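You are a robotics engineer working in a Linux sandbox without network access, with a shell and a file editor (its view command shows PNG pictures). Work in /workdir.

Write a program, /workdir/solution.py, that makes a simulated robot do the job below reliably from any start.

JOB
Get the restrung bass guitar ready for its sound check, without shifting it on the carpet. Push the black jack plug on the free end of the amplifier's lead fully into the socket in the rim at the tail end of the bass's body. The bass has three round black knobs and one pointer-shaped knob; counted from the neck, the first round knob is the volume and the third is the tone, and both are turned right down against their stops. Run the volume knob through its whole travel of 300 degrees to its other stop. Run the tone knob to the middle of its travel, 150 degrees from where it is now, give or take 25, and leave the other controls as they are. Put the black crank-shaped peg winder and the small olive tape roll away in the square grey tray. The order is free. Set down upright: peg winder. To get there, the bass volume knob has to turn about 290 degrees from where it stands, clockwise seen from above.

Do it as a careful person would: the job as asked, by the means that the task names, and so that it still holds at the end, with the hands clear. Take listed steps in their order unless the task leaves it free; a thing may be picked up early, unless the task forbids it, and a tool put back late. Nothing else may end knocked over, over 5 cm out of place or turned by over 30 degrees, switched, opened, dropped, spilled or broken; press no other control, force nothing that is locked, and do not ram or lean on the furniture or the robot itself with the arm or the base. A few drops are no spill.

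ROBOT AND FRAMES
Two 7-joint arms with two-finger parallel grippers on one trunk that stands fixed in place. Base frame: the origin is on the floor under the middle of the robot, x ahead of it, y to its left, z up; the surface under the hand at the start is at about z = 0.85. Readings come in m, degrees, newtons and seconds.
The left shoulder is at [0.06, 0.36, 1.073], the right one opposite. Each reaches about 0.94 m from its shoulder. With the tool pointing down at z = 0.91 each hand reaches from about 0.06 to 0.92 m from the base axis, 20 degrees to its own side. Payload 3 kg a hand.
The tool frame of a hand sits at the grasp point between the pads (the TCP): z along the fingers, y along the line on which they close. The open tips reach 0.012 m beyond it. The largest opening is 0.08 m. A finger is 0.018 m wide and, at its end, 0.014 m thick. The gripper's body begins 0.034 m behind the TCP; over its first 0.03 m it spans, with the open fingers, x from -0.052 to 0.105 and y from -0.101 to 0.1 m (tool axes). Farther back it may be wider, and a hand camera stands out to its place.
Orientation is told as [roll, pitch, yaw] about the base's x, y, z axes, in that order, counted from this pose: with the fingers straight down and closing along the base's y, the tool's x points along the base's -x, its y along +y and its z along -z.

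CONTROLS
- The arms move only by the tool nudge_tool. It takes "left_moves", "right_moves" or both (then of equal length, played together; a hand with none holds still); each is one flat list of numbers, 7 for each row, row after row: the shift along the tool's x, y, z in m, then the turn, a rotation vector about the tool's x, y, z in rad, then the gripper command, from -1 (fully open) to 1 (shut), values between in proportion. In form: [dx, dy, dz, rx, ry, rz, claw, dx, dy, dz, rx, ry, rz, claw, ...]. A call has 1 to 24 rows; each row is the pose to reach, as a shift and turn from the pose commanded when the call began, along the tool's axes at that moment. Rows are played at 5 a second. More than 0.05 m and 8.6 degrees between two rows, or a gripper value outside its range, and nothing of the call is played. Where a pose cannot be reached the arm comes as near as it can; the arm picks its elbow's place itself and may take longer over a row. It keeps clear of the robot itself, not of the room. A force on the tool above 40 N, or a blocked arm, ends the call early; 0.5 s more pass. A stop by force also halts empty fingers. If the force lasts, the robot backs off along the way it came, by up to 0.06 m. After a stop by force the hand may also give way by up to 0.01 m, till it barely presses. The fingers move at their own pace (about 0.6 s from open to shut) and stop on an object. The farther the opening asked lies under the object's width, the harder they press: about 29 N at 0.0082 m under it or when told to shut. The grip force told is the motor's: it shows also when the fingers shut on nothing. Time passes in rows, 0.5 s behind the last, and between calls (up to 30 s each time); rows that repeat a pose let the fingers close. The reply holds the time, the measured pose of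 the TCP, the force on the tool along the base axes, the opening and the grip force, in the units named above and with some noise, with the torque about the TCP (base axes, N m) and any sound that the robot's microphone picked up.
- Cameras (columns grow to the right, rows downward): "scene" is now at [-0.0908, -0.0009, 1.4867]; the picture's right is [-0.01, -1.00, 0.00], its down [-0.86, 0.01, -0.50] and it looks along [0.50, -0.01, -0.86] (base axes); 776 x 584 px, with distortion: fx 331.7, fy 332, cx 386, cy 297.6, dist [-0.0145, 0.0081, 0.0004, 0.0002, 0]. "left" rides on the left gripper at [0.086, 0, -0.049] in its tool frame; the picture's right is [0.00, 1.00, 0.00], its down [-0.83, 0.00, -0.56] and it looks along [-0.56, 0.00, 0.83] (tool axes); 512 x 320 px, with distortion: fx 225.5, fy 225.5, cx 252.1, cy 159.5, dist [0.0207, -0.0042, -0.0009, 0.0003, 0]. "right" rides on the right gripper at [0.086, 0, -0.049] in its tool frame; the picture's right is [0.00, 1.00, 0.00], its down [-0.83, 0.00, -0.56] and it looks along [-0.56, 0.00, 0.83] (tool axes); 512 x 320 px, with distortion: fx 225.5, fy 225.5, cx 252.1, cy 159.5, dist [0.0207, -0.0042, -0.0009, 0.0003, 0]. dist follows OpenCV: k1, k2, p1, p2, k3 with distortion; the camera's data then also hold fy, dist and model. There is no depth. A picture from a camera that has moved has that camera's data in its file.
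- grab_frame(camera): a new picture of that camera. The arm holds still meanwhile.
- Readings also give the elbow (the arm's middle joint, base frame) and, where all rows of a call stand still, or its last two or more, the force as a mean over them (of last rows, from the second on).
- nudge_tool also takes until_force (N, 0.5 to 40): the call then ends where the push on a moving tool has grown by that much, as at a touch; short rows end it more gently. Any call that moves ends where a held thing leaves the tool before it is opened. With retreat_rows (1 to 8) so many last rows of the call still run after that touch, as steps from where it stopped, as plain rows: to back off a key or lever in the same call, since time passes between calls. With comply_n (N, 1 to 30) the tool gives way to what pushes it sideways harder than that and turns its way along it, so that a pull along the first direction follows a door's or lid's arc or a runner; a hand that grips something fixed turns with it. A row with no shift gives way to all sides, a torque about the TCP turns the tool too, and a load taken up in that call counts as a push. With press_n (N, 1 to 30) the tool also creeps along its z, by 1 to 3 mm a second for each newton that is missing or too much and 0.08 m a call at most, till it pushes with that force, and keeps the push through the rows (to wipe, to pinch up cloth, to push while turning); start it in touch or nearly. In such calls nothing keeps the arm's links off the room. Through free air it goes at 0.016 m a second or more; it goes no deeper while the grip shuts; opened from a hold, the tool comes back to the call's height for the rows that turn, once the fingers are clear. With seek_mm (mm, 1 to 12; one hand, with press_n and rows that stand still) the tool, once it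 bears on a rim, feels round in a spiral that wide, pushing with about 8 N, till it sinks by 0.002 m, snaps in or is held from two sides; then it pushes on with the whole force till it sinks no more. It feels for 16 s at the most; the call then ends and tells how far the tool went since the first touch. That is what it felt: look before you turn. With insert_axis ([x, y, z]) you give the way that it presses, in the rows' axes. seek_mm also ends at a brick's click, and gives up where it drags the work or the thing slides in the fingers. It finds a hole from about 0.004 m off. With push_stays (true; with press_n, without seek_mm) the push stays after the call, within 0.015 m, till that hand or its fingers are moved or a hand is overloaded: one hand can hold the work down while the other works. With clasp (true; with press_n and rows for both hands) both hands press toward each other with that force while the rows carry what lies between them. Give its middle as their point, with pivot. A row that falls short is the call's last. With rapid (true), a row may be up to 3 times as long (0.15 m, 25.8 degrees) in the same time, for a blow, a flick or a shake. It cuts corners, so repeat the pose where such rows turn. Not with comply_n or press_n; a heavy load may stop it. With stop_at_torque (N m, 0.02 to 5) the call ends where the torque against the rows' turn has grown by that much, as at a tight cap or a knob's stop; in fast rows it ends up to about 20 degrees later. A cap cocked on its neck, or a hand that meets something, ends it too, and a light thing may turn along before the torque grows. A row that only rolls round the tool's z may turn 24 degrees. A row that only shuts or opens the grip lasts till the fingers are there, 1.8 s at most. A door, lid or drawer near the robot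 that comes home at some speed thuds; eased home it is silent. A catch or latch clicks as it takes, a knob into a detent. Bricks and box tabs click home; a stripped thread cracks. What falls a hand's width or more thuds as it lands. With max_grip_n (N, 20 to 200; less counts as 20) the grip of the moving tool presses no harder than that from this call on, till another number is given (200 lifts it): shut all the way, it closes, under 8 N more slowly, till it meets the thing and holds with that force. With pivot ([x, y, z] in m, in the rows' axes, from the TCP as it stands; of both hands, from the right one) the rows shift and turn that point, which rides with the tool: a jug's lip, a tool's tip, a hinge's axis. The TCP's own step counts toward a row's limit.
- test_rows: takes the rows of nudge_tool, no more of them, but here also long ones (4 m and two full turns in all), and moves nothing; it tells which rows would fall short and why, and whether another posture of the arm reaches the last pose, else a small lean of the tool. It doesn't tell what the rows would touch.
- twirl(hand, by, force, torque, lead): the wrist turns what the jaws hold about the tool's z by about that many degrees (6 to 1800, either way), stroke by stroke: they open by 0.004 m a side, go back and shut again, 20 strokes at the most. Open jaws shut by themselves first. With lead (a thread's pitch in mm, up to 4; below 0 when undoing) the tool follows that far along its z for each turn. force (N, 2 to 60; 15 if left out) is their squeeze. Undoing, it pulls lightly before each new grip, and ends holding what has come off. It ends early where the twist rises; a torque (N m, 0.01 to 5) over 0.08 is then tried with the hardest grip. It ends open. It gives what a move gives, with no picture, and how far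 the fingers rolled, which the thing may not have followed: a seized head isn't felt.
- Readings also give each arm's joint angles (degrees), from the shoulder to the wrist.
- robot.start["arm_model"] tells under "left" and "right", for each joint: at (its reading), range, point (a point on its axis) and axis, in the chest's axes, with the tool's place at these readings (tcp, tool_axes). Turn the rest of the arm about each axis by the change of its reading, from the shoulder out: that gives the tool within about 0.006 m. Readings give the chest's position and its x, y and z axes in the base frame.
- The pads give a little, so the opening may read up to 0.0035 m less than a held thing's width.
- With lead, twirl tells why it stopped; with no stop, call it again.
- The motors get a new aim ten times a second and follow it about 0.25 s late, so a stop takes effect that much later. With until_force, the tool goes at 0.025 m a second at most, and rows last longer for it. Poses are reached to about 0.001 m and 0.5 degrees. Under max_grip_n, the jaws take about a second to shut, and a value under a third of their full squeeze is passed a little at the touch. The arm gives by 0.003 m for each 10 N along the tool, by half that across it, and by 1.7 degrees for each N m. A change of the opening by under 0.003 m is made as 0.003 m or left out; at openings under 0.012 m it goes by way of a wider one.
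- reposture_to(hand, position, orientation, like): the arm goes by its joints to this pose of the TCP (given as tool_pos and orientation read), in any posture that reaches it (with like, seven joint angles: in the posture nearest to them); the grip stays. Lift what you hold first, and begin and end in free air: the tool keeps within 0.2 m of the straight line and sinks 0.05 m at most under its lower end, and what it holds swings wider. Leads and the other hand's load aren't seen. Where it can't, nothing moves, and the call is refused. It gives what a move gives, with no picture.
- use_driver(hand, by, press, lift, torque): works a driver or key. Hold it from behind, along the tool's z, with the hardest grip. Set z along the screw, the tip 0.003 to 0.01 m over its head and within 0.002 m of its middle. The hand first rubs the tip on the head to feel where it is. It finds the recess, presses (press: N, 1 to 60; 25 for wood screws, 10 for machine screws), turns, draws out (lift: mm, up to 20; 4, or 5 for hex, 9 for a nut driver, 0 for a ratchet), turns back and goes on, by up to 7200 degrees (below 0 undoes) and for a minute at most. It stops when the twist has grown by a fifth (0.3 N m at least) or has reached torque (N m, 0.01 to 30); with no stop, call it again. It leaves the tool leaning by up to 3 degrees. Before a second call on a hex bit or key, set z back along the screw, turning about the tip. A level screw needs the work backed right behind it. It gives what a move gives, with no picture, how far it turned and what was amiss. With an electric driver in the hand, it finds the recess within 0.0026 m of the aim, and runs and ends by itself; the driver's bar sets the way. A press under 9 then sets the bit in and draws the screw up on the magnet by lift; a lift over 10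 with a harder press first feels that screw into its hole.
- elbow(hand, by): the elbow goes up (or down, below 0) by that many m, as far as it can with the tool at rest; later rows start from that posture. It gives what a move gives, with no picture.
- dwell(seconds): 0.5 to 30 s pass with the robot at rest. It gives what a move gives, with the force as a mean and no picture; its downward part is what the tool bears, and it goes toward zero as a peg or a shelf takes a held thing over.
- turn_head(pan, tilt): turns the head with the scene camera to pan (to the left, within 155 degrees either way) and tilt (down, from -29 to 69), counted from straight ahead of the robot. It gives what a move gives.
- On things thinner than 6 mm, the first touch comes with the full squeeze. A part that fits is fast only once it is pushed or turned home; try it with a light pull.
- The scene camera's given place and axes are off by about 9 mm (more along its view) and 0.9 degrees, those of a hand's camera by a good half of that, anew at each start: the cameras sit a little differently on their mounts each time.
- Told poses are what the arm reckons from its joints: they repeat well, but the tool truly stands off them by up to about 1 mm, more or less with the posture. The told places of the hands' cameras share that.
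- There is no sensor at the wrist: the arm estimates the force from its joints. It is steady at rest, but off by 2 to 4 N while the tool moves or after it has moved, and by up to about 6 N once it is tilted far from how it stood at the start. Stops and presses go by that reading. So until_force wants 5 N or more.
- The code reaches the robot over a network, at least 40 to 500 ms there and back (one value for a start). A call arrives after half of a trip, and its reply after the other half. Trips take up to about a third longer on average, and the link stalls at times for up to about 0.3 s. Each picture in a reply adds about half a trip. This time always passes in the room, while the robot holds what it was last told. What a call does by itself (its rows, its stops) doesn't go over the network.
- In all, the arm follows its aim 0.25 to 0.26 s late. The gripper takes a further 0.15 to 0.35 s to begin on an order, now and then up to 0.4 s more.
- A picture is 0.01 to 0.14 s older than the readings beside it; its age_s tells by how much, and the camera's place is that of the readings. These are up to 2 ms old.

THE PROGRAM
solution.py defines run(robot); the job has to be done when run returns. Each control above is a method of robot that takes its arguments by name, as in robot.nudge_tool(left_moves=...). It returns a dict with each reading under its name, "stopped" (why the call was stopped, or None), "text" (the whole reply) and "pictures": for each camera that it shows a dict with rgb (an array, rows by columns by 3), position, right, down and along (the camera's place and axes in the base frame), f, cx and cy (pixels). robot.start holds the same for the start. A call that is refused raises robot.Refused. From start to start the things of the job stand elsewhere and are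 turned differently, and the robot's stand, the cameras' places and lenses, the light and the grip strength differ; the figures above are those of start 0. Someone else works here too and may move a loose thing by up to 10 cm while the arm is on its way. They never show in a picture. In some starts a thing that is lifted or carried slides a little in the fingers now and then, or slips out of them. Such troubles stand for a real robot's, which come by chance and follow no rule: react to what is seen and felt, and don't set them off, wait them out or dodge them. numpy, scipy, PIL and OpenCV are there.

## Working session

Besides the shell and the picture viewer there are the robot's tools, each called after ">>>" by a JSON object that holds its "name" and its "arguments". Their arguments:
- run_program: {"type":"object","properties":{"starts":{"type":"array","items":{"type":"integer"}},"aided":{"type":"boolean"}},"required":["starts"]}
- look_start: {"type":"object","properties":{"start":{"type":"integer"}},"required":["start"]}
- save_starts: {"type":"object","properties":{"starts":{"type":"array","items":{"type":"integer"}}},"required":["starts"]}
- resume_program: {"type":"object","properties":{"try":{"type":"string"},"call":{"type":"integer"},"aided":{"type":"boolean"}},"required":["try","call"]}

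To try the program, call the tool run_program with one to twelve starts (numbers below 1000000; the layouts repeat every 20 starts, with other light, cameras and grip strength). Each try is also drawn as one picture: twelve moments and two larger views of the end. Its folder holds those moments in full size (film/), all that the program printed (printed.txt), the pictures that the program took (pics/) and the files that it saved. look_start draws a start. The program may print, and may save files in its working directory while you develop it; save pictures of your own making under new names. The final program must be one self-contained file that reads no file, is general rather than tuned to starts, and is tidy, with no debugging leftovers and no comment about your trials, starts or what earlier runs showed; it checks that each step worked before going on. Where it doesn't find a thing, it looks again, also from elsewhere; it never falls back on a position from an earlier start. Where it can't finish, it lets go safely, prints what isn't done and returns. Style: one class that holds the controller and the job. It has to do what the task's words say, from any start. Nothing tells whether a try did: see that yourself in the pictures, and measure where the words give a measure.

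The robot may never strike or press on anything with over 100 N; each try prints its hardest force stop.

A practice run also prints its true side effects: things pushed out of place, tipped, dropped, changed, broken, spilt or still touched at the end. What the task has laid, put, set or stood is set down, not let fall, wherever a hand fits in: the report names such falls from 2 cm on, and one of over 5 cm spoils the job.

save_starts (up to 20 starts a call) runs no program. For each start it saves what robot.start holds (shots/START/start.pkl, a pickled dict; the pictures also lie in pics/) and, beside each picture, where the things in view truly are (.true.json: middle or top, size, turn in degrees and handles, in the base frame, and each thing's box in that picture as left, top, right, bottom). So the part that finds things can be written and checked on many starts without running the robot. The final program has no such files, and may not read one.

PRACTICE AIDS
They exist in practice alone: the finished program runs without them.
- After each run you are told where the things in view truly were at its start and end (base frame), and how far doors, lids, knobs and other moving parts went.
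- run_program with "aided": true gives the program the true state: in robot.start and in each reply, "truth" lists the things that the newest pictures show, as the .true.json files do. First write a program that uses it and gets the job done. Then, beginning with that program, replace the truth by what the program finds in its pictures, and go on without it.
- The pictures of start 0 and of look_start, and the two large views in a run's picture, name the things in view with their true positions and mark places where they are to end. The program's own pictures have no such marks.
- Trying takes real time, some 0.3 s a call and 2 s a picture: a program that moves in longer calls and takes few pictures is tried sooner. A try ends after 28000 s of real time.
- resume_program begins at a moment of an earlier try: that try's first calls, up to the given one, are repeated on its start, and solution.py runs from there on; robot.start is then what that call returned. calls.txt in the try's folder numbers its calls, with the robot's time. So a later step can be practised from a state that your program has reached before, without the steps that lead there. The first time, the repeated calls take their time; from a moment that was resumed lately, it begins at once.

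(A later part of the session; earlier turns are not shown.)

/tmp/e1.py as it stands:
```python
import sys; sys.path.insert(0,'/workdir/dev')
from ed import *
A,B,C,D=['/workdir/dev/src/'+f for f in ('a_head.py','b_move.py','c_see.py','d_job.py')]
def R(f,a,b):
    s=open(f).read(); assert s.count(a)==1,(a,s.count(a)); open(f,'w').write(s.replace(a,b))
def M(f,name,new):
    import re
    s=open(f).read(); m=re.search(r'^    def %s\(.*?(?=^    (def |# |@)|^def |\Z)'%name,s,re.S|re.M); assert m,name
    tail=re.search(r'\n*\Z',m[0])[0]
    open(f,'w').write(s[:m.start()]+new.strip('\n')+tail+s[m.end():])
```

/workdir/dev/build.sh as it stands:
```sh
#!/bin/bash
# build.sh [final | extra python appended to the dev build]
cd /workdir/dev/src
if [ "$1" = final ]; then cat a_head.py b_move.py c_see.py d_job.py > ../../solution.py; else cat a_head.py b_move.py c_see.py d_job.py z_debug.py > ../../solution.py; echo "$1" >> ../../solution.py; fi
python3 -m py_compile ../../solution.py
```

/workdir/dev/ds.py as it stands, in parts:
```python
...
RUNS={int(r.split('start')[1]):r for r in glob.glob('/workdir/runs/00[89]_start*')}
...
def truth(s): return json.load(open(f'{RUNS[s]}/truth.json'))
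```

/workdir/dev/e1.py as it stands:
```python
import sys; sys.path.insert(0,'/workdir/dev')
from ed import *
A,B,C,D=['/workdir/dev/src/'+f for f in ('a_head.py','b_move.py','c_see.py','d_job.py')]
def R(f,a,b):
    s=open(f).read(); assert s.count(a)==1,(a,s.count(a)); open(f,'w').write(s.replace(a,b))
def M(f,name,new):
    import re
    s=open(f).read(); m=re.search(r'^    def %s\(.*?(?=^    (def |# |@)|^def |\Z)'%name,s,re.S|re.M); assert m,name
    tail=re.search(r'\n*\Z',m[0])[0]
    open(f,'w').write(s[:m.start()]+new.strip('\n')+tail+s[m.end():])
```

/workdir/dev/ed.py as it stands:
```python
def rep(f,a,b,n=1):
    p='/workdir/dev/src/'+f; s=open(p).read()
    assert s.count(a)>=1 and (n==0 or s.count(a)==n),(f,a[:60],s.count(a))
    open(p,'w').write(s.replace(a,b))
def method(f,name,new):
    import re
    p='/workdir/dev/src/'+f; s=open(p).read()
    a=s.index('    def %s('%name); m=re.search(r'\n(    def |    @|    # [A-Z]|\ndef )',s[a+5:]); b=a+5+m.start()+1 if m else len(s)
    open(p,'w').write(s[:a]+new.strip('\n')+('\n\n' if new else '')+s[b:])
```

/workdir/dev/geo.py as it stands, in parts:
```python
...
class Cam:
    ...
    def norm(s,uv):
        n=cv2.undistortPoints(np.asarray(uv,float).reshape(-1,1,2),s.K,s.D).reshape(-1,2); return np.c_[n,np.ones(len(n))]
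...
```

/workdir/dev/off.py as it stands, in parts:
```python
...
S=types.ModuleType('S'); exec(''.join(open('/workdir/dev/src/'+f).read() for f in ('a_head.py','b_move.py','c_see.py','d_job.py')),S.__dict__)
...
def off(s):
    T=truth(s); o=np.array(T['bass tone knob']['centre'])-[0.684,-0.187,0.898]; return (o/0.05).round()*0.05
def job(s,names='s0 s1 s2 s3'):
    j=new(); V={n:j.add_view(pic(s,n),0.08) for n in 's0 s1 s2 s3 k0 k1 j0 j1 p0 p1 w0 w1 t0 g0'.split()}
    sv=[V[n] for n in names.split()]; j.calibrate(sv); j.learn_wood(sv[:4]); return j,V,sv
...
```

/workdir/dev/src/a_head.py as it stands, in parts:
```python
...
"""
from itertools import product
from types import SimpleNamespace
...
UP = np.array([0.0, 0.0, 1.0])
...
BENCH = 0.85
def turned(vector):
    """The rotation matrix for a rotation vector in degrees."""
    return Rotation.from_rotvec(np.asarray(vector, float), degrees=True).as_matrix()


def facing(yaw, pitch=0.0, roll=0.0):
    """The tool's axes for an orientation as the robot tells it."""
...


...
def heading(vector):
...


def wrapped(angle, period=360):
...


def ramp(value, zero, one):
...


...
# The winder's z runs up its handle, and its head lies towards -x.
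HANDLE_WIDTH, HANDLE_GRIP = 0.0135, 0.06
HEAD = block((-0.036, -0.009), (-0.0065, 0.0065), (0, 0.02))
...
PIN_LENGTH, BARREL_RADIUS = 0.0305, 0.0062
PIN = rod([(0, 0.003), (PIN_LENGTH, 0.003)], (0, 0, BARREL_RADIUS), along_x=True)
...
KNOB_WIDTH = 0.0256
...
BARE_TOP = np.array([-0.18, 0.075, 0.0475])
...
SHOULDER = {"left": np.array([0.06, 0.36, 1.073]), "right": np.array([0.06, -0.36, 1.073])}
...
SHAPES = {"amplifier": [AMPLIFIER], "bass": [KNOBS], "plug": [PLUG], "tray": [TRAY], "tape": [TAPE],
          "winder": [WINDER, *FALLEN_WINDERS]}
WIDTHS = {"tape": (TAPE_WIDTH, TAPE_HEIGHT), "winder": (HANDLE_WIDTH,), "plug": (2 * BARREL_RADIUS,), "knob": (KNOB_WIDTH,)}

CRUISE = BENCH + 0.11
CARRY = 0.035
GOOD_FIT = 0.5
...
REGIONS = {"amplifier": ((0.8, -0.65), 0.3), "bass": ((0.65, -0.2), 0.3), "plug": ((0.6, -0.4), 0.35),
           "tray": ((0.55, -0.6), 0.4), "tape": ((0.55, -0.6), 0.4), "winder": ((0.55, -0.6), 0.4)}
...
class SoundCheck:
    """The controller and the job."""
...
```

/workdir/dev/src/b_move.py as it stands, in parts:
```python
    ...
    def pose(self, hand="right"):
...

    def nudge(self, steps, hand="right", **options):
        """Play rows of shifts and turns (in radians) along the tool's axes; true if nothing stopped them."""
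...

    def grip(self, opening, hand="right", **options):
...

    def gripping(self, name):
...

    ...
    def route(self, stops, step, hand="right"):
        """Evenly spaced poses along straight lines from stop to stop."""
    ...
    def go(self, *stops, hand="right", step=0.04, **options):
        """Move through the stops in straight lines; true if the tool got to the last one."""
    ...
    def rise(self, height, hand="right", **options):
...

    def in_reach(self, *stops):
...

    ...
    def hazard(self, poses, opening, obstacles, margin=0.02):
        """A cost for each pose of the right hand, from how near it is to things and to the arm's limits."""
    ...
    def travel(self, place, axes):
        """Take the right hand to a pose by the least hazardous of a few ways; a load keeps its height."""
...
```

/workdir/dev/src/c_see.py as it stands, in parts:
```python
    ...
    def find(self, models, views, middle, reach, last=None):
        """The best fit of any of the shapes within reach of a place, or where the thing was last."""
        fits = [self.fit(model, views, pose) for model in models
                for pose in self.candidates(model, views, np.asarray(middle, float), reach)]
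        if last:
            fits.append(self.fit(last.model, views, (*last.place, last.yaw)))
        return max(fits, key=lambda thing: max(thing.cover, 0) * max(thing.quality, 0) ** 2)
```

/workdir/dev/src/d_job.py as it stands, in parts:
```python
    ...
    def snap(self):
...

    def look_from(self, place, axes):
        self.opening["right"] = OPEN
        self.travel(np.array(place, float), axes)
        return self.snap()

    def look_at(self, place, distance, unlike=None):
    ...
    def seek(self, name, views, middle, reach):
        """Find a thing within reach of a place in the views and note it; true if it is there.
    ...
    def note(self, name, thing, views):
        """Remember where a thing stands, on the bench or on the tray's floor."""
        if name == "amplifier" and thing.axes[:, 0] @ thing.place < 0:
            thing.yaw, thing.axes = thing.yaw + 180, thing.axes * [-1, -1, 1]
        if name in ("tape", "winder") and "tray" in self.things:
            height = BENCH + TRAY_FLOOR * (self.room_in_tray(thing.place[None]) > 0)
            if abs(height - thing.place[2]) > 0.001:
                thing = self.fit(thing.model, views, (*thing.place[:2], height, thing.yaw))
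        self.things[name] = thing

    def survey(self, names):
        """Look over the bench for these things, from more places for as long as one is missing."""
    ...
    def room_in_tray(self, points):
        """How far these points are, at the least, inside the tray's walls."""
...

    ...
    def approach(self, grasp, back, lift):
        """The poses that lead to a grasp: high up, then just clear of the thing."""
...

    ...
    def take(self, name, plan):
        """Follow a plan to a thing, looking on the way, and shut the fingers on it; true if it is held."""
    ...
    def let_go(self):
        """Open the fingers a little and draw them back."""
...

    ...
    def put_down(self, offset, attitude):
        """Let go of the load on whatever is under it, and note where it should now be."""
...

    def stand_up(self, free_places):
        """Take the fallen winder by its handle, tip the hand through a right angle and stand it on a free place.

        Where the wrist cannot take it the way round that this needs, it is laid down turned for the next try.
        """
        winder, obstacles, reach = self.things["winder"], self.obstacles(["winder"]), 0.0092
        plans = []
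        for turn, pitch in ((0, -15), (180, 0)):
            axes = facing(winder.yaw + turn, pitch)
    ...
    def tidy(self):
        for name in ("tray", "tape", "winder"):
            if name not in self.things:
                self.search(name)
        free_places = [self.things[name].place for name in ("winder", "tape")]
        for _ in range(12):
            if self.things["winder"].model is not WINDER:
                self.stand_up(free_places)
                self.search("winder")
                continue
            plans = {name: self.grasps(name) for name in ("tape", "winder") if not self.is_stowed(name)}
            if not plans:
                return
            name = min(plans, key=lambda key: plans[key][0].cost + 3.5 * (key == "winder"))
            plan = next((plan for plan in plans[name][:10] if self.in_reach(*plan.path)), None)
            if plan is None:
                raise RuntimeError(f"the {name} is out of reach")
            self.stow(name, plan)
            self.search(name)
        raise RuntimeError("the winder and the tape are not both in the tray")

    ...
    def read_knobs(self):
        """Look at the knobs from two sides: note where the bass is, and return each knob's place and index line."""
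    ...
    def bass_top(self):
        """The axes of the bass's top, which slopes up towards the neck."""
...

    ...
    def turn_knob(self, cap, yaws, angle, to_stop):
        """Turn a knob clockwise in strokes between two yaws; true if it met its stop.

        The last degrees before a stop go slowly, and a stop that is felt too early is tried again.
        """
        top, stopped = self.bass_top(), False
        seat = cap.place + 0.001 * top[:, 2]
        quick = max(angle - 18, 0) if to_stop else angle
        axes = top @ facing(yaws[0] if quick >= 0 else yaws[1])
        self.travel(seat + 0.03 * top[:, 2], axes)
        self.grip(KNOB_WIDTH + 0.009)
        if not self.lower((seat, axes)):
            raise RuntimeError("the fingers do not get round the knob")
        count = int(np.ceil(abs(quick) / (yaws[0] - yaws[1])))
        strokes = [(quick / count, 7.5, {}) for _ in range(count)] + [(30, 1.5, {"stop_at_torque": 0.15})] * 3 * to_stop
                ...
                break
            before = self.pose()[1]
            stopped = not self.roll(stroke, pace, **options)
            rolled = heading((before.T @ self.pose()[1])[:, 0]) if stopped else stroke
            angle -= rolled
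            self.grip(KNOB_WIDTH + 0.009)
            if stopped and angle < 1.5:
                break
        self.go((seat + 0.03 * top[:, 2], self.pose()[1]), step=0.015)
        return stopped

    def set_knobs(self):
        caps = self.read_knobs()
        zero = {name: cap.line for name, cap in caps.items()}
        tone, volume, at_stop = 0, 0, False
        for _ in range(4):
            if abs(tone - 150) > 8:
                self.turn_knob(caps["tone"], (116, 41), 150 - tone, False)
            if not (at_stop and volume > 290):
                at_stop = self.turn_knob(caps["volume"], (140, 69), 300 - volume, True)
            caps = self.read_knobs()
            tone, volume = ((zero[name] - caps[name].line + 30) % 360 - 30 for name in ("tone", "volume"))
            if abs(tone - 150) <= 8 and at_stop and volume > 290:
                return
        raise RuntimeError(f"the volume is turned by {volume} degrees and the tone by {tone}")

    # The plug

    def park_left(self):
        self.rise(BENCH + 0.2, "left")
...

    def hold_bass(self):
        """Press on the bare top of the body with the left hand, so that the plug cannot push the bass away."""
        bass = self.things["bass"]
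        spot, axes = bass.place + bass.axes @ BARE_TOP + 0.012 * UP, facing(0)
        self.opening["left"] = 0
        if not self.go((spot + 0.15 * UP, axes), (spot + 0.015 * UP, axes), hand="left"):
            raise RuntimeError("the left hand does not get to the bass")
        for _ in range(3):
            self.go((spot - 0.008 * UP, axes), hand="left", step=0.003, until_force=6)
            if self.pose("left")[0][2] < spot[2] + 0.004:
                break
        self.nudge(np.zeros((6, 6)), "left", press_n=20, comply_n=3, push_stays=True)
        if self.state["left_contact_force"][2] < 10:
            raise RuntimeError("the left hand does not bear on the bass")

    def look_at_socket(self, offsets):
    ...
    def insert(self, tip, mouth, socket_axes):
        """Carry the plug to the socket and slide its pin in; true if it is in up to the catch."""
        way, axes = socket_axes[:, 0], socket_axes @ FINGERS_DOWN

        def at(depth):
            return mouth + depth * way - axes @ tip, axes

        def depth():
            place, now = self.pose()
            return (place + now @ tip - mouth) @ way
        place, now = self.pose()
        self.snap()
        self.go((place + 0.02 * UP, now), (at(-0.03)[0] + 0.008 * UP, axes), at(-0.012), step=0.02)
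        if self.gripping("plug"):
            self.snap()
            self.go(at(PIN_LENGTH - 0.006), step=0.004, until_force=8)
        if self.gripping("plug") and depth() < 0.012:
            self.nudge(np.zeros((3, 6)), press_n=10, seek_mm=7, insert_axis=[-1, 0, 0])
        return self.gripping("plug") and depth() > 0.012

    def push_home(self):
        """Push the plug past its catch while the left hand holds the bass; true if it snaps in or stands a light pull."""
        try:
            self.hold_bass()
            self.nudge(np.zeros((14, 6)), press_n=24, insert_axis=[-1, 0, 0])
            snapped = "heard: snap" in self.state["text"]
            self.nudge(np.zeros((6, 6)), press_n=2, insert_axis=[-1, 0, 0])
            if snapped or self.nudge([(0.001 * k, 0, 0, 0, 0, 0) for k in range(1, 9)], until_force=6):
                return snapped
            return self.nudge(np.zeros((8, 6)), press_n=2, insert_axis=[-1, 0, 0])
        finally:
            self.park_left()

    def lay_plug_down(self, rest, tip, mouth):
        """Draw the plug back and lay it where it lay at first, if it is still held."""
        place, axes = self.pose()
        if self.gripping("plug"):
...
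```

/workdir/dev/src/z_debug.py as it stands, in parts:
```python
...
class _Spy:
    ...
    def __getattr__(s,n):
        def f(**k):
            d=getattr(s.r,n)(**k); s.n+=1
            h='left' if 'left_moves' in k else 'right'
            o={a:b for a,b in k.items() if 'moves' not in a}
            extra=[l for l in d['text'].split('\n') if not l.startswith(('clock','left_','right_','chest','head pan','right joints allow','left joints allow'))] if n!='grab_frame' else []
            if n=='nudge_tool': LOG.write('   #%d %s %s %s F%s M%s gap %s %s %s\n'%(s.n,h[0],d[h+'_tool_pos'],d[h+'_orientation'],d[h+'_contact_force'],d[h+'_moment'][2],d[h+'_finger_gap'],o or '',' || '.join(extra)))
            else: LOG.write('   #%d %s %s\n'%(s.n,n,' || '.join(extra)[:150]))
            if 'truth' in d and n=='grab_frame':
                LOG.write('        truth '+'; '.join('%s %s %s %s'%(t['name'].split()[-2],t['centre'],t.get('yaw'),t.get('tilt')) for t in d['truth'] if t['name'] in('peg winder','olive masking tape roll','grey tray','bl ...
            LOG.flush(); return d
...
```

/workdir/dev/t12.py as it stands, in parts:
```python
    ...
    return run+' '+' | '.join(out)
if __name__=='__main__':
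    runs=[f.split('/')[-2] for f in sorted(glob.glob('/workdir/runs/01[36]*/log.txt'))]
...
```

```bash
cd /workdir/dev; cat > /tmp/p.py <<'E'
from e1 import *
R(C,'max(thing.cover, 0) * max(thing.quality, 0) ** 2)','max(thing.cover, 0) * np.clip(thing.quality, 0, 0.75) ** 2)')
R(A,'"winder": (HANDLE_WIDTH,), "plug": (2 * BARREL_RADIUS,), "knob": (KNOB_WIDTH,)}',
    '"winder": (HANDLE_WIDTH, HEAD_WIDTH),\n          "plug": (2 * BARREL_RADIUS,), "knob": (KNOB_WIDTH,)}')
R(A,'HANDLE_WIDTH, HANDLE_GRIP = 0.0135, 0.06','HANDLE_WIDTH, HANDLE_GRIP, HEAD_WIDTH = 0.0135, 0.06, 0.026')
R(A,'CARRY = 0.035','CARRY = 0.038')
M(D,'stand_up','''
    def stand_up(self, free_places, tried):
        """Take the fallen winder by its handle, tip the hand through a right angle and stand it on a free place.

        Where the fingers cannot get at the handle that way round, it is first laid on the free place, turned to suit.
        """
        winder, obstacles, reach = self.things["winder"], self.obstacles(["winder"]), 0.0092
        handle = winder.place + HANDLE_WIDTH / 2 * UP
        head = winder.place + winder.axes @ winder.model.parts[0].mean(0)
        holds = [(handle, 0, -15, HANDLE_WIDTH), (handle, 180, 0, HANDLE_WIDTH)]
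        holds += [(head + 0.004 * winder.axes[:, 0], turn, 0, HEAD_WIDTH) for turn in (0, 180)]
        holds += [(head - 0.002 * winder.axes[:, 0], turn, 0, HEAD_WIDTH) for turn in (90, -90)]
        plans = []
        for number, (point, turn, pitch, width) in enumerate(holds):
            axes = facing(winder.yaw + turn, pitch)
            path = self.approach((point - reach * axes[:, 2], axes), 0, 0.024)
            cost = self.hazard(path, width + 0.013, obstacles, 0.008).max() + 4 * (number > 0) + 6 * tried.count(number)
            plans.append(SimpleNamespace(cost=cost, path=path, opening=width + 0.013, turn=turn, number=number))
        plan = min(plans, key=lambda plan: plan.cost)
        tried.append(plan.number)
        if not self.take("winder", plan):
            return
        tried.clear()
        self.rise(BENCH + CARRY + 0.012, step=0.012)
        ways, tipped = [], plan.number == 0
        for base, yaw in product([winder.place, *free_places], range(-90, 181, 15)):
            base = np.array([*base[:2], BENCH])
            flat = facing(heading(base - SHOULDER["right"]) + yaw, -15 * tipped)
            axes, height = (flat @ turned([0, 90, 0]), HANDLE_GRIP) if tipped else (flat, HANDLE_WIDTH / 2)
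            end = base + height * UP - reach * axes[:, 2]
            stops = [(base + (CARRY + 0.012) * UP, flat), (end + 0.015 * UP, axes), (end - 0.002 * UP, axes)]
            cost = (self.hazard(self.route(stops, 0.04), plan.opening, obstacles).max()
                    + 20 * ramp(np.linalg.norm(obstacles[:, :2] - base[:2], axis=1).min(), 0.075, 0.03)
                    + 20 * (self.room_in_tray(base[None]) > 0) + abs(wrapped(yaw - plan.turn - 70)) / 50)
            ways.append((cost, stops))
        ways = [stops for _, stops in sorted(ways, key=lambda way: way[0])[:12]]
        above, near, end = next((stops for stops in ways if self.in_reach(*stops)), ways[0])
        if self.travel(*above) and self.gripping("winder") and self.go(near, step=0.015):
            self.go(end, step=0.003, until_force=7)
        self.put_down(np.array([0, 0, reach]) - height * self.pose()[1][2], np.eye(3))
''')
R(D,'''        free_places = [self.things[name].place for name in ("winder", "tape")]
''','''        free_places, tried = [self.things[name].place for name in ("winder", "tape")], []
''')
R(D,'self.stand_up(free_places)','self.stand_up(free_places, tried)')
R(D,'''        """Turn a knob clockwise in strokes between two yaws; true if it met its stop.

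        The last degrees before a stop go slowly, and a stop that is felt too early is tried again.
        """
        top, stopped = self.bass_top(), False
''','''        """Turn a knob clockwise by an angle, in strokes between two yaws of the hand.

        The last degrees before a stop go slowly, and a stop that is felt too early is tried again.
        """
        top = self.bass_top()
''')
R(D,'''        self.go((seat + 0.03 * top[:, 2], self.pose()[1]), step=0.015)
        return stopped
''','''        self.go((seat + 0.03 * top[:, 2], self.pose()[1]), step=0.015)
''')
M(D,'set_knobs','''
    def set_knobs(self):
        """Turn the two knobs until their index lines show the travel asked for."""
        caps = self.read_knobs()
        zero = {name: cap.line for name, cap in caps.items()}
        tone, volume, at_stop = 0, 0, False
        for _ in range(5):
            if abs(tone - TONE_TURN) > 8:
                self.turn_knob(caps["tone"], (116, 41), TONE_TURN - tone, False)
            if not at_stop:
                self.turn_knob(caps["volume"], (140, 69), VOLUME_TURN - volume, True)
            caps, before = self.read_knobs(), volume
            tone, volume = ((zero[name] - caps[name].line + 30) % 360 - 30 for name in ("tone", "volume"))
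            at_stop = volume >= VOLUME_TURN - 3 or VOLUME_TURN - 9 < volume <= before
            if abs(tone - TONE_TURN) <= 8 and at_stop:
                return
        raise RuntimeError(f"the volume is turned by {volume} degrees and the tone by {tone}")
''')
R(A,'CRUISE = BENCH','VOLUME_TURN, TONE_TURN = 300, 150\nCRUISE = BENCH')
M(D,'hold_bass','''
    def hold_bass(self):
        """Press on the bare top of the body with the left hand, against the plug's push; true if it bears there."""
        bass = self.things["bass"]
        spot, axes = bass.place + bass.axes @ BARE_TOP + 0.012 * UP, facing(0)
        self.opening["left"] = 0
        if not self.go((spot + 0.15 * UP, axes), (spot + 0.015 * UP, axes), hand="left"):
            return False
        for _ in range(3):
            self.go((spot - 0.008 * UP, axes), hand="left", step=0.003, until_force=6)
            if self.pose("left")[0][2] < spot[2] + 0.004:
                break
        self.nudge(np.zeros((6, 6)), "left", press_n=20, comply_n=3, push_stays=True)
        return self.state["left_contact_force"][2] > 10
''')
M(D,'push_home','''
    def push_home(self):
        """Push the plug past its catch while the left hand holds the bass; true if it snaps in or stands a pull."""
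        home = False
        if self.hold_bass():
            self.press_plug(24, 14)
            home = "heard: snap" in self.state["text"]
            self.press_plug(2, 6)
            if not home and not self.nudge([(0.001 * k, 0, 0, 0, 0, 0) for k in range(1, 9)], until_force=6):
                home = self.press_plug(2, 8)
        self.park_left()
        return home

    def press_plug(self, force, rows, **options):
        return self.nudge(np.zeros((rows, 6)), press_n=force, insert_axis=[-1, 0, 0], **options)
''')
R(D,'''            self.nudge(np.zeros((3, 6)), press_n=10, seek_mm=7, insert_axis=[-1, 0, 0])
''','''            self.press_plug(10, 3, seek_mm=7)
''')
R(D,'''        self.snap()
        self.go((place + 0.02''','''        self.go((place + 0.02''')
R(D,'''            self.snap()
            self.go(at(PIN''','''            self.go(at(PIN''')
M(D,'run','''
    def clear_hands(self):
        """Set down whatever is still held, and take both hands away from the bench."""
        if self.held:
            place, axes = self.pose()
            self.go((np.array([*place[:2], BENCH + 0.013]), axes), step=0.003, until_force=7)
            self.let_go()
        self.rise(BENCH + 0.25)
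        self.park_left()

    def run(self):
        steps = (("looking over the bench", lambda: self.survey(SHAPES)),
                 ("putting the winder and the tape away", self.tidy), ("setting the knobs", self.set_knobs),
                 ("plugging the lead in", self.plug_in), ("taking the hands clear", self.clear_hands))
        self.park_left()
        for what, step in steps:
            try:
                step()
            except Exception as trouble:
                print(f"Not done: {what}: {trouble}")
                with suppress(self.robot.Refused):
                    self.clear_hands()
''')
R(A,'from itertools import product','from contextlib import suppress\nfrom itertools import product')
E
PYTHONPATH=. python3 /tmp/p.py; tail -32 src/d_job.py; cat > t2.py <<'E'
from off import *
from multiprocessing import Pool
cv2.setNumThreads(1)
def one(s):
    j,V,sv=job(s); T=truth(s); o=off(s); out='%d'%s
    def rep(n,p,y=None,per=360):
        ok=j.seek(n,sv,*S.REGIONS[n]); th=j.things.get(n)
        if not ok: return ' | %s MISSING'%n
        return ' | %s %s %s q%.2f'%(n[:3],((th.place-p)[:2]*1000).round().astype(int).tolist(),'' if y is None else '%.0f'%S.wrapped(th.yaw-y,per),th.quality)
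    W=T['peg winder']; y=np.radians(W['yaw']); wp=np.array(W['centre'])+0.015*np.array([np.cos(y),np.sin(y),0])
    t=time.time()
    out+=rep('amplifier',o+[0.829,-0.666,0],0)
    out+=rep('bass',o+[0.684,-0.1865,0],0)
    out+=rep('plug',o+[0.5992,-0.3992,0],0)
    out+=rep('tray',np.array(T['grey tray']['centre']),T['grey tray']['yaw'],180)
    out+=rep('tape',np.array(T['olive masking tape roll']['centre']))
    out+=rep('winder',wp,W['yaw'])
    return out+' %.1fs'%(time.time()-t)
if __name__=='__main__':
    for r in Pool(2).imap(one,sorted(RUNS)): print(r,flush=True)
E
python3 t2.py
```

```text
                self.things["plug"] = self.posed(PLUG, (*mouth[:2] - 0.05 * socket_axes[:2, 0], BENCH, rest.yaw))
            else:
                self.lay_plug_down(rest, tip, mouth)
        raise RuntimeError("the plug is not home in the socket")

    # The job

    def clear_hands(self):
        """Set down whatever is still held, and take both hands away from the bench."""
        if self.held:
            place, axes = self.pose()
            self.go((np.array([*place[:2], BENCH + 0.013]), axes), step=0.003, until_force=7)
            self.let_go()
        self.rise(BENCH + 0.25)
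        self.park_left()

    def run(self):
        steps = (("looking over the bench", lambda: self.survey(SHAPES)),
                 ("putting the winder and the tape away", self.tidy), ("setting the knobs", self.set_knobs),
                 ("plugging the lead in", self.plug_in), ("taking the hands clear", self.clear_hands))
        self.park_left()
        for what, step in steps:
            try:
                step()
            except Exception as trouble:
                print(f"Not done: {what}: {trouble}")
                with suppress(self.robot.Refused):
                    self.clear_hands()


def run(robot):
    SoundCheck(robot).run()
20 | amp [3, 3] 0 q0.83 | bas [1, 1] 0 q0.83 | plu [0, 0] -0 q0.84 | tra [2, 2] -0 q0.93 | tap [1, 2]  q0.76 | win [1, 2] -0 q0.73 4.8s
21 | amp [2, 4] -0 q0.80 | bas [-1, 1] 0 q0.82 | plu [-1, 0] 0 q0.85 | tra [-1, 1] 0 q0.93 | tap [-1, 1]  q0.77 | win [-1, 1] 1 q0.68 4.9s
22 | amp [1, -2] -1 q0.84 | bas [2, -2] 1 q0.84 | plu [0, -2] -0 q0.79 | tra [1, -1] 0 q0.97 | tap [2, 0]  q0.78 | win [2, -1] -0 q0.84 4.8s
23 | amp [2, -1] 1 q0.75 | bas [0, -2] 0 q0.84 | plu [-2, -3] 0 q0.81 | tra [-1, -1] 0 q0.99 | tap [-1, -2]  q0.85 | win [-1, -1] -1 q0.76 4.7s
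24 | amp [2, 0] 0 q0.83 | bas [2, -1] 1 q0.82 | plu [1, -2] -0 q0.79 | tra [1, 0] 0 q0.98 | tap [1, 0]  q0.74 | win [1, -1] 2 q0.83 4.6s
25 | amp [5, 2] 1 q0.78 | bas [3, 1] 0 q0.82 | plu [2, 0] 0 q0.81 | tra [2, 1] -0 q0.97 | tap [2, 2]  q0.74 | win [2, 1] 1 q0.77 5.7s
26 | amp [-1, -1] -0 q0.88 | bas [1, -2] 0 q0.84 | plu [-1, -3] 0 q0.78 | tra [1, -1] 0 q0.97 | tap [0, -1]  q0.85 | win [1, -1] -1 q0.66 4.8s
27 | amp [0, 0] 1 q0.74 | bas [-1, -2] 0 q0.85 | plu [-2, -3] -0 q0.77 | tra [0, -1] -0 q0.97 | tap [-1, -1]  q0.84 | win [-1, -1] 0 q0.72 4.3s
28 | amp [1, 4] -1 q0.83 | bas [-1, 2] 0 q0.85 | plu [-1, 1] 0 q0.79 | tra [0, 1] 0 q0.97 | tap [0, 2]  q0.77 | win [-1, 2] 2 q0.71 4.6s
29 | amp [0, 14] -1 q0.70 | bas [-1, -2] 0 q0.84 | plu [-1, -2] -0 q0.81 | tra [-1, -1] -0 q0.96 | tap [0, 0]  q0.75 | win [-1, -1] 0 q0.79 4.5s
30 | amp [0, 0] -0 q0.87 | bas [-2, -1] 0 q0.79 | plu [-2, -2] 1 q0.83 | tra [-3, 0] 0 q0.98 | tap [-3, 1]  q0.77 | win [-2, 0] -0 q0.70 4.3s
31 | amp [4, 3] 0 q0.84 | bas [1, 0] 0 q0.83 | plu [1, 0] 0 q0.85 | tra [1, 1] 0 q0.98 | tap [1, 2]  q0.82 | win [2, 2] -1 q0.72 4.6s
32 | amp [2, -1] 0 q0.90 | bas [-1, -2] 0 q0.80 | plu [-1, -3] -1 q0.81 | tra [-1, -2] 0 q0.95 | tap [0, 0]  q0.67 | win [-1, -1] -2 q0.79 4.2s
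33 | amp [2, 1] 1 q0.78 | bas [1, 0] 0 q0.84 | plu [0, -1] 0 q0.80 | tra [0, 0] 1 q0.98 | tap [1, 0]  q0.82 | win [0, 1] -0 q0.76 4.7s
34 | amp [4, 16] 0 q0.93 | bas [0, 2] 0 q0.82 | plu [0, 1] -0 q0.80 | tra [1, 2] -1 q0.94 | tap [1, 3]  q0.81 | win [1, 3] -0 q0.83 4.3s
35 | amp [2, 2] 1 q0.83 | bas [-3, 0] 0 q0.79 | plu [-2, -1] -0 q0.82 | tra [-2, 1] -0 q0.95 | tap [-2, 1]  q0.79 | win [-2, 1] 0 q0.80 4.3s
36 | amp [1, 0] -0 q0.71 | bas [2, -1] 1 q0.83 | plu [0, -1] -0 q0.79 | tra [2, 0] 0 q0.97 | tap [1, 1]  q0.67 | win [1, 0] 0 q0.83 4.4s
37 | amp [1, 1] 1 q0.74 | bas [-1, 1] 0 q0.84 | plu [-3, -1] 0 q0.84 | tra [-1, 0] 0 q0.97 | tap [-2, 0]  q0.86 | win [-1, 1] -1 q0.82 4.5s
38 | amp [3, -2] 1 q0.82 | bas [1, -2] 0 q0.85 | plu [-1, -3] 0 q0.80 | tra [1, -3] 0 q0.98 | tap [0, -2]  q0.88 | win [0, -2] -1 q0.88 4.4s
39 | amp [1, 1] 0 q0.74 | bas [0, -2] 0 q0.83 | plu [-1, -3] 0 q0.81 | tra [0, -2] -0 q0.96 | tap [-1, -1]  q0.68 | win [1, -2] -1 q0.79 4.2s
```

```bash
cd /workdir/dev; cat > drop2.txt <<'E'
SoundCheck.set_knobs=lambda s:None
SoundCheck.plug_in=lambda s:None
_st=SoundCheck.still_there; DONE=set()
def st(s,name,view):
    r=_st(s,name,view)
    if name=='tray' and s.held=='winder' and not DONE:
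        DONE.add(1); p,a=s.pose()
        s.go((p-0.01*UP,a@turned([0,22,0])),step=0.02); s.grip(0.04); s.grip(0)
        LOG.write('DROPPED winder\n'); return False
    return r
SoundCheck.still_there=st
E
./build.sh "$(cat drop.txt)"
```

```text
(no output)
```

>>> {"name": "run_program", "arguments": {"starts": [50], "aided": true}}

```text
start 50: the program ran to its end; ended at 211 s after 139 calls; force stops 0; side effects: string winder tipped; picture: runs/017_start50/film.png
truly, at the start (base frame, m): black jack plug middle [0.583, -0.3, 0.856], turned -90.0 degrees; bass guitar middle [0.567, 0.344, 0.911], turned 38.0 degrees; bass volume knob middle [0.675, -0.002, 0.904], turned to 0.0 degrees (shut 0.0, open 300.0); bass tone knob middle [0.684, -0.087, 0.898], turned to 0.0 degrees (shut 0.0, open 300.0); peg winder middle [0.47, -0.578, 0.887], turned -96.0 degrees; grey tray top [0.503, -0.688, 0.854], turned -162.0 degrees; olive masking tape roll middle [0.388, -0.684, 0.859], turned -114.0 degrees; bass boost knob middle [0.684, -0.045, 0.901], turned to 20.0 degrees (shut 0.0, open 300.0); filter pointer knob middle [0.668, -0.126, 0.894], turned to 135.0 degrees (shut 0.0, open 150.0); pickup selector switch middle [0.509, 0.232, 0.927], turned to 0.0 degrees (shut -22.0, open 22.0); instrument lead middle [0.654, -0.319, 0.886]; pot nut spanner middle [0.58, -0.475, 0.851], turned -88.0 degrees; grey tray middle [0.503, -0.688, 0.862], turned -162.0 degrees
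truly, at the end (base frame, m): black jack plug middle [0.583, -0.3, 0.856], turned -90.0 degrees; bass guitar middle [0.567, 0.344, 0.911], turned 38.0 degrees; bass volume knob middle [0.675, -0.002, 0.904], turned to 0.0 degrees (shut 0.0, open 300.0); bass tone knob middle [0.684, -0.087, 0.898], turned to 0.0 degrees (shut 0.0, open 300.0); peg winder middle [0.448, -0.619, 0.872], turned -121.0 degrees; steel bridge plate middle [0.745, -0.79, 0.857], turned -98.0 degrees; large sanding block middle [0.825, -0.775, 0.864], turned -84.0 degrees; soldering jig middle [0.64, -0.78, 0.864], turned -75.0 degrees; yellow applicator sponge middle [0.84, -0.9, 0.86]; small brass brush middle [0.899, -0.775, 0.861], turned -87.0 degrees; maple cover blank middle [0.72, -0.951, 0.854], turned -85.0 degrees; amplifier volume knob middle [0.82, -0.522, 1.053], turned to 0.0 degrees (shut 0.0, open 300.0); bench amplifier middle [0.9, -0.56, 0.996], turned -90.0 degrees; white applicator sponge middle [0.84, -0.985, 0.86]; silver jack plug middle [0.808, -0.476, 1.053], turned -90.0 degrees; steel oil dish middle [0.96, -0.93, 0.865], turned -90.0 degrees
truly, parts that move: bass volume knob turns from 0 (shut) to 300 (open) degrees: 0 at the start, 0 to 0 on the way, 0 at the end; bass tone knob turns from 0 (shut) to 300 (open) degrees: 0 at the start, 0 to 0 on the way, 0 at the end; bass boost knob turns from 0 (shut) to 300 (open) degrees: 20 at the start, 20 to 20 on the way, 20 at the end; filter pointer knob turns from 0 (shut) to 150 (open) degrees: 135 at the start, 135 to 135 on the way, 135 at the end; pickup selector switch turns from -22 (shut) to 22 (open) degrees: 0 at the start, 0 to 0 on the way, 0 at the end; amplifier volume knob turns from 0 (shut) to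 300 (open) degrees: 0 at the start, 0 to 0 on the way, 0 at the end; amplifier power switch turns from -22 (shut) to 22 (open) degrees: -22 at the start, -22 to -22 on the way, -22 at the end
Not done: putting the winder and the tape away: the winder is not to be seen
```

```bash
cd /workdir/dev; ./build.sh "$(cat drop2.txt)"
```

```text
(no output)
```

>>> {"name": "run_program", "arguments": {"starts": [51,52,53], "aided": true}}

```text
start 51: the program ran to its end; ended at 198 s after 149 calls; force stops 1, the hardest at 40 N; side effects: none; picture: runs/018_start51/film.png
truly, at the start (base frame, m): black jack plug middle [0.583, -0.4, 0.856], turned -90.0 degrees; bass guitar middle [0.567, 0.244, 0.911], turned 38.0 degrees; bass volume knob middle [0.675, -0.102, 0.904], turned to 0.0 degrees (shut 0.0, open 300.0); bass tone knob middle [0.684, -0.187, 0.898], turned to 0.0 degrees (shut 0.0, open 300.0); peg winder middle [0.374, -0.674, 0.887], turned -13.0 degrees; grey tray top [0.416, -0.532, 0.854], turned 92.0 degrees; olive masking tape roll middle [0.445, -0.743, 0.859], turned 46.0 degrees; pickup selector switch middle [0.508, 0.132, 0.927], turned to 0.0 degrees (shut -22.0, open 22.0); bass boost knob middle [0.684, -0.145, 0.901], turned to 20.0 degrees (shut 0.0, open 300.0); filter pointer knob middle [0.668, -0.226, 0.894], turned to 135.0 degrees (shut 0.0, open 150.0); grey tray middle [0.416, -0.532, 0.862], turned 92.0 degrees; yoghurt cup middle [0.791, 0.099, 0.877], turned -15.0 degrees; green guitar pick middle [0.93, 0.034, 1.006], turned -70.0 degrees
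truly, at the end (base frame, m): black jack plug middle [0.583, -0.4, 0.856], turned -90.0 degrees; bass guitar middle [0.567, 0.244, 0.911], turned 38.0 degrees; bass volume knob middle [0.675, -0.102, 0.904], turned to 0.0 degrees (shut 0.0, open 300.0); bass tone knob middle [0.684, -0.187, 0.898], turned to 0.0 degrees (shut 0.0, open 300.0); peg winder middle [0.441, -0.53, 0.891], turned -74.0 degrees; grey tray top [0.418, -0.534, 0.854], turned 92.0 degrees; olive masking tape roll middle [0.405, -0.533, 0.863], turned 48.0 degrees; grey tray middle [0.418, -0.534, 0.862], turned 92.0 degrees; pot nut spanner middle [0.58, -0.575, 0.851], turned -88.0 degrees; orange guitar pick middle [0.628, -0.565, 0.851], turned -122.0 degrees; white guitar pick middle [0.628, -0.605, 0.851], turned -86.0 degrees; instrument lead middle [0.654, -0.419, 0.886]; silver jack plug middle [0.808, -0.576, 1.053], turned -90.0 degrees; amplifier volume knob middle [0.82, -0.622, 1.053], turned to 0.0 degrees (shut 0.0, open 300.0); pickup selector switch middle [0.508, 0.132, 0.927], turned to 0.0 degrees (shut -22.0, open 22.0); yoghurt cup middle [0.47, 0.35, 0.877], turned -90.0 degrees
truly, parts that move: bass volume knob turns from 0 (shut) to 300 (open) degrees: 0 at the start, 0 to 0 on the way, 0 at the end; bass tone knob turns from 0 (shut) to 300 (open) degrees: 0 at the start, 0 to 0 on the way, 0 at the end; pickup selector switch turns from -22 (shut) to 22 (open) degrees: 0 at the start, 0 to 0 on the way, 0 at the end; bass boost knob turns from 0 (shut) to 300 (open) degrees: 20 at the start, 20 to 20 on the way, 20 at the end; filter pointer knob turns from 0 (shut) to 150 (open) degrees: 135 at the start, 135 to 135 on the way, 135 at the end; amplifier volume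 knob turns from 0 (shut) to 300 (open) degrees: 0 at the start, 0 to 0 on the way, 0 at the end; amplifier power switch turns from -22 (shut) to 22 (open) degrees: -22 at the start, -22 to -22 on the way, -22 at the end

start 52: the program ran to its end; ended at 257 s after 186 calls; force stops 0; side effects: string winder tipped; picture: runs/018_start52/film.png
truly, at the start (base frame, m): black jack plug middle [0.583, -0.3, 0.856], turned -90.0 degrees; bass guitar middle [0.567, 0.344, 0.911], turned 38.0 degrees; bass volume knob middle [0.675, -0.002, 0.904], turned to 0.0 degrees (shut 0.0, open 300.0); bass tone knob middle [0.684, -0.087, 0.898], turned to 0.0 degrees (shut 0.0, open 300.0); peg winder middle [0.443, -0.644, 0.887], turned 81.0 degrees; grey tray top [0.356, -0.457, 0.854], turned 69.0 degrees; olive masking tape roll middle [0.341, -0.716, 0.859], turned 162.0 degrees; grey tray middle [0.356, -0.457, 0.862], turned 69.0 degrees; bass boost knob middle [0.684, -0.045, 0.901], turned to 20.0 degrees (shut 0.0, open 300.0); filter pointer knob middle [0.668, -0.126, 0.894], turned to 135.0 degrees (shut 0.0, open 150.0)
truly, at the end (base frame, m): black jack plug middle [0.583, -0.3, 0.856], turned -90.0 degrees; bass guitar middle [0.567, 0.344, 0.911], turned 38.0 degrees; bass volume knob middle [0.675, -0.002, 0.904], turned to 0.0 degrees (shut 0.0, open 300.0); bass tone knob middle [0.684, -0.087, 0.898], turned to 0.0 degrees (shut 0.0, open 300.0); peg winder middle [0.368, -0.444, 0.861], turned 97.0 degrees; grey tray top [0.356, -0.457, 0.854], turned 69.0 degrees; olive masking tape roll middle [0.374, -0.465, 0.863], turned 142.0 degrees; amplifier power switch middle [0.819, -0.645, 1.052], turned to -22.0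 degrees (shut -22.0, open 22.0); steel bridge plate middle [0.745, -0.79, 0.857], turned -98.0 degrees; soldering jig middle [0.64, -0.78, 0.864], turned -75.0 degrees; large sanding block middle [0.825, -0.775, 0.864], turned -84.0 degrees; amplifier volume knob middle [0.82, -0.522, 1.053], turned to 0.0 degrees (shut 0.0, open 300.0); yellow applicator sponge middle [0.84, -0.9, 0.86]; small brass brush middle [0.899, -0.775, 0.861], turned -87.0 degrees; maple cover blank middle [0.72, -0.951, 0.854], turned -85.0 degrees; bench amplifier middle [0.9, -0.56, 0.996], turned -90.0 degrees
truly, parts that move: bass volume knob turns from 0 (shut) to 300 (open) degrees: 0 at the start, 0 to 0 on the way, 0 at the end; bass tone knob turns from 0 (shut) to 300 (open) degrees: 0 at the start, 0 to 0 on the way, 0 at the end; bass boost knob turns from 0 (shut) to 300 (open) degrees: 20 at the start, 20 to 20 on the way, 20 at the end; filter pointer knob turns from 0 (shut) to 150 (open) degrees: 135 at the start, 135 to 135 on the way, 135 at the end; pickup selector switch turns from -22 (shut) to 22 (open) degrees: 0 at the start, 0 to 0 on the way, 0 at the end; amplifier volume knob turns from 0 (shut) to 300 (open) degrees: 0 at the start, 0 to 0 on the way, 0 at the end; amplifier power switch turns from -22 (shut) to 22 (open) degrees: -22 at the start, -22 to -22 on the way, -22 at the end
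Not done: putting the winder and the tape away: the winder and the tape are not both in the tray

start 53: the program ran to its end; ended at 105 s after 72 calls; force stops 0; side effects: string winder tipped; peg winder was let fall 5 cm into its place; picture: runs/018_start53/film.png
truly, at the start (base frame, m): black jack plug middle [0.583, -0.35, 0.856], turned -90.0 degrees; bass guitar middle [0.567, 0.294, 0.911], turned 38.0 degrees; bass volume knob middle [0.675, -0.052, 0.904], turned to 0.0 degrees (shut 0.0, open 300.0); bass tone knob middle [0.684, -0.137, 0.898], turned to 0.0 degrees (shut 0.0, open 300.0); peg winder middle [0.621, -0.468, 0.887], turned -179.0 degrees; grey tray top [0.373, -0.644, 0.854], turned -136.0 degrees; olive masking tape roll middle [0.527, -0.789, 0.859], turned -124.0 degrees; pickup selector switch middle [0.508, 0.182, 0.927], turned to 0.0 degrees (shut -22.0, open 22.0); grey tray middle [0.373, -0.644, 0.862], turned -136.0 degrees; bass boost knob middle [0.684, -0.095, 0.901], turned to 20.0 degrees (shut 0.0, open 300.0); filter pointer knob middle [0.668, -0.176, 0.894], turned to 135.0 degrees (shut 0.0, open 150.0)
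truly, at the end (base frame, m): black jack plug middle [0.583, -0.35, 0.856], turned -90.0 degrees; bass guitar middle [0.567, 0.294, 0.911], turned 38.0 degrees; bass volume knob middle [0.675, -0.052, 0.904], turned to 0.0 degrees (shut 0.0, open 300.0); bass tone knob middle [0.684, -0.137, 0.898], turned to 0.0 degrees (shut 0.0, open 300.0); peg winder middle [0.36, -0.659, 0.861], turned -113.0 degrees; grey tray top [0.372, -0.644, 0.854], turned -136.0 degrees; olive masking tape roll middle [0.36, -0.632, 0.863], turned -168.0 degrees; grey tray middle [0.372, -0.644, 0.862], turned -136.0 degrees; pot nut spanner middle [0.58, -0.525, 0.851], turned -88.0 degrees; white guitar pick middle [0.628, -0.555, 0.851], turned -86.0 degrees; orange guitar pick middle [0.628, -0.515, 0.851], turned -122.0 degrees; soldering jig middle [0.64, -0.83, 0.864], turned -75.0 degrees; pickup selector switch middle [0.508, 0.182, 0.927], turned to 0.0 degrees (shut -22.0, open 22.0); amplifier volume knob middle [0.82, -0.572, 1.053], turned to 0.0 degrees (shut 0.0, open 300.0); silver jack plug middle [0.808, -0.526, 1.053], turned -90.0 degrees; brass wire brush middle [0.48, -0.955, 0.861], turned -90.0 degrees
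truly, parts that move: bass volume knob turns from 0 (shut) to 300 (open) degrees: 0 at the start, 0 to 0 on the way, 0 at the end; bass tone knob turns from 0 (shut) to 300 (open) degrees: 0 at the start, 0 to 0 on the way, 0 at the end; pickup selector switch turns from -22 (shut) to 22 (open) degrees: 0 at the start, 0 to 0 on the way, 0 at the end; bass boost knob turns from 0 (shut) to 300 (open) degrees: 20 at the start, 20 to 20 on the way, 20 at the end; filter pointer knob turns from 0 (shut) to 150 (open) degrees: 135 at the start, 135 to 135 on the way, 135 at the end; amplifier volume knob turns from 0 (shut) to 300 (open) degrees: 0 at the start, 0 to 0 on the way, 0 at the end
```

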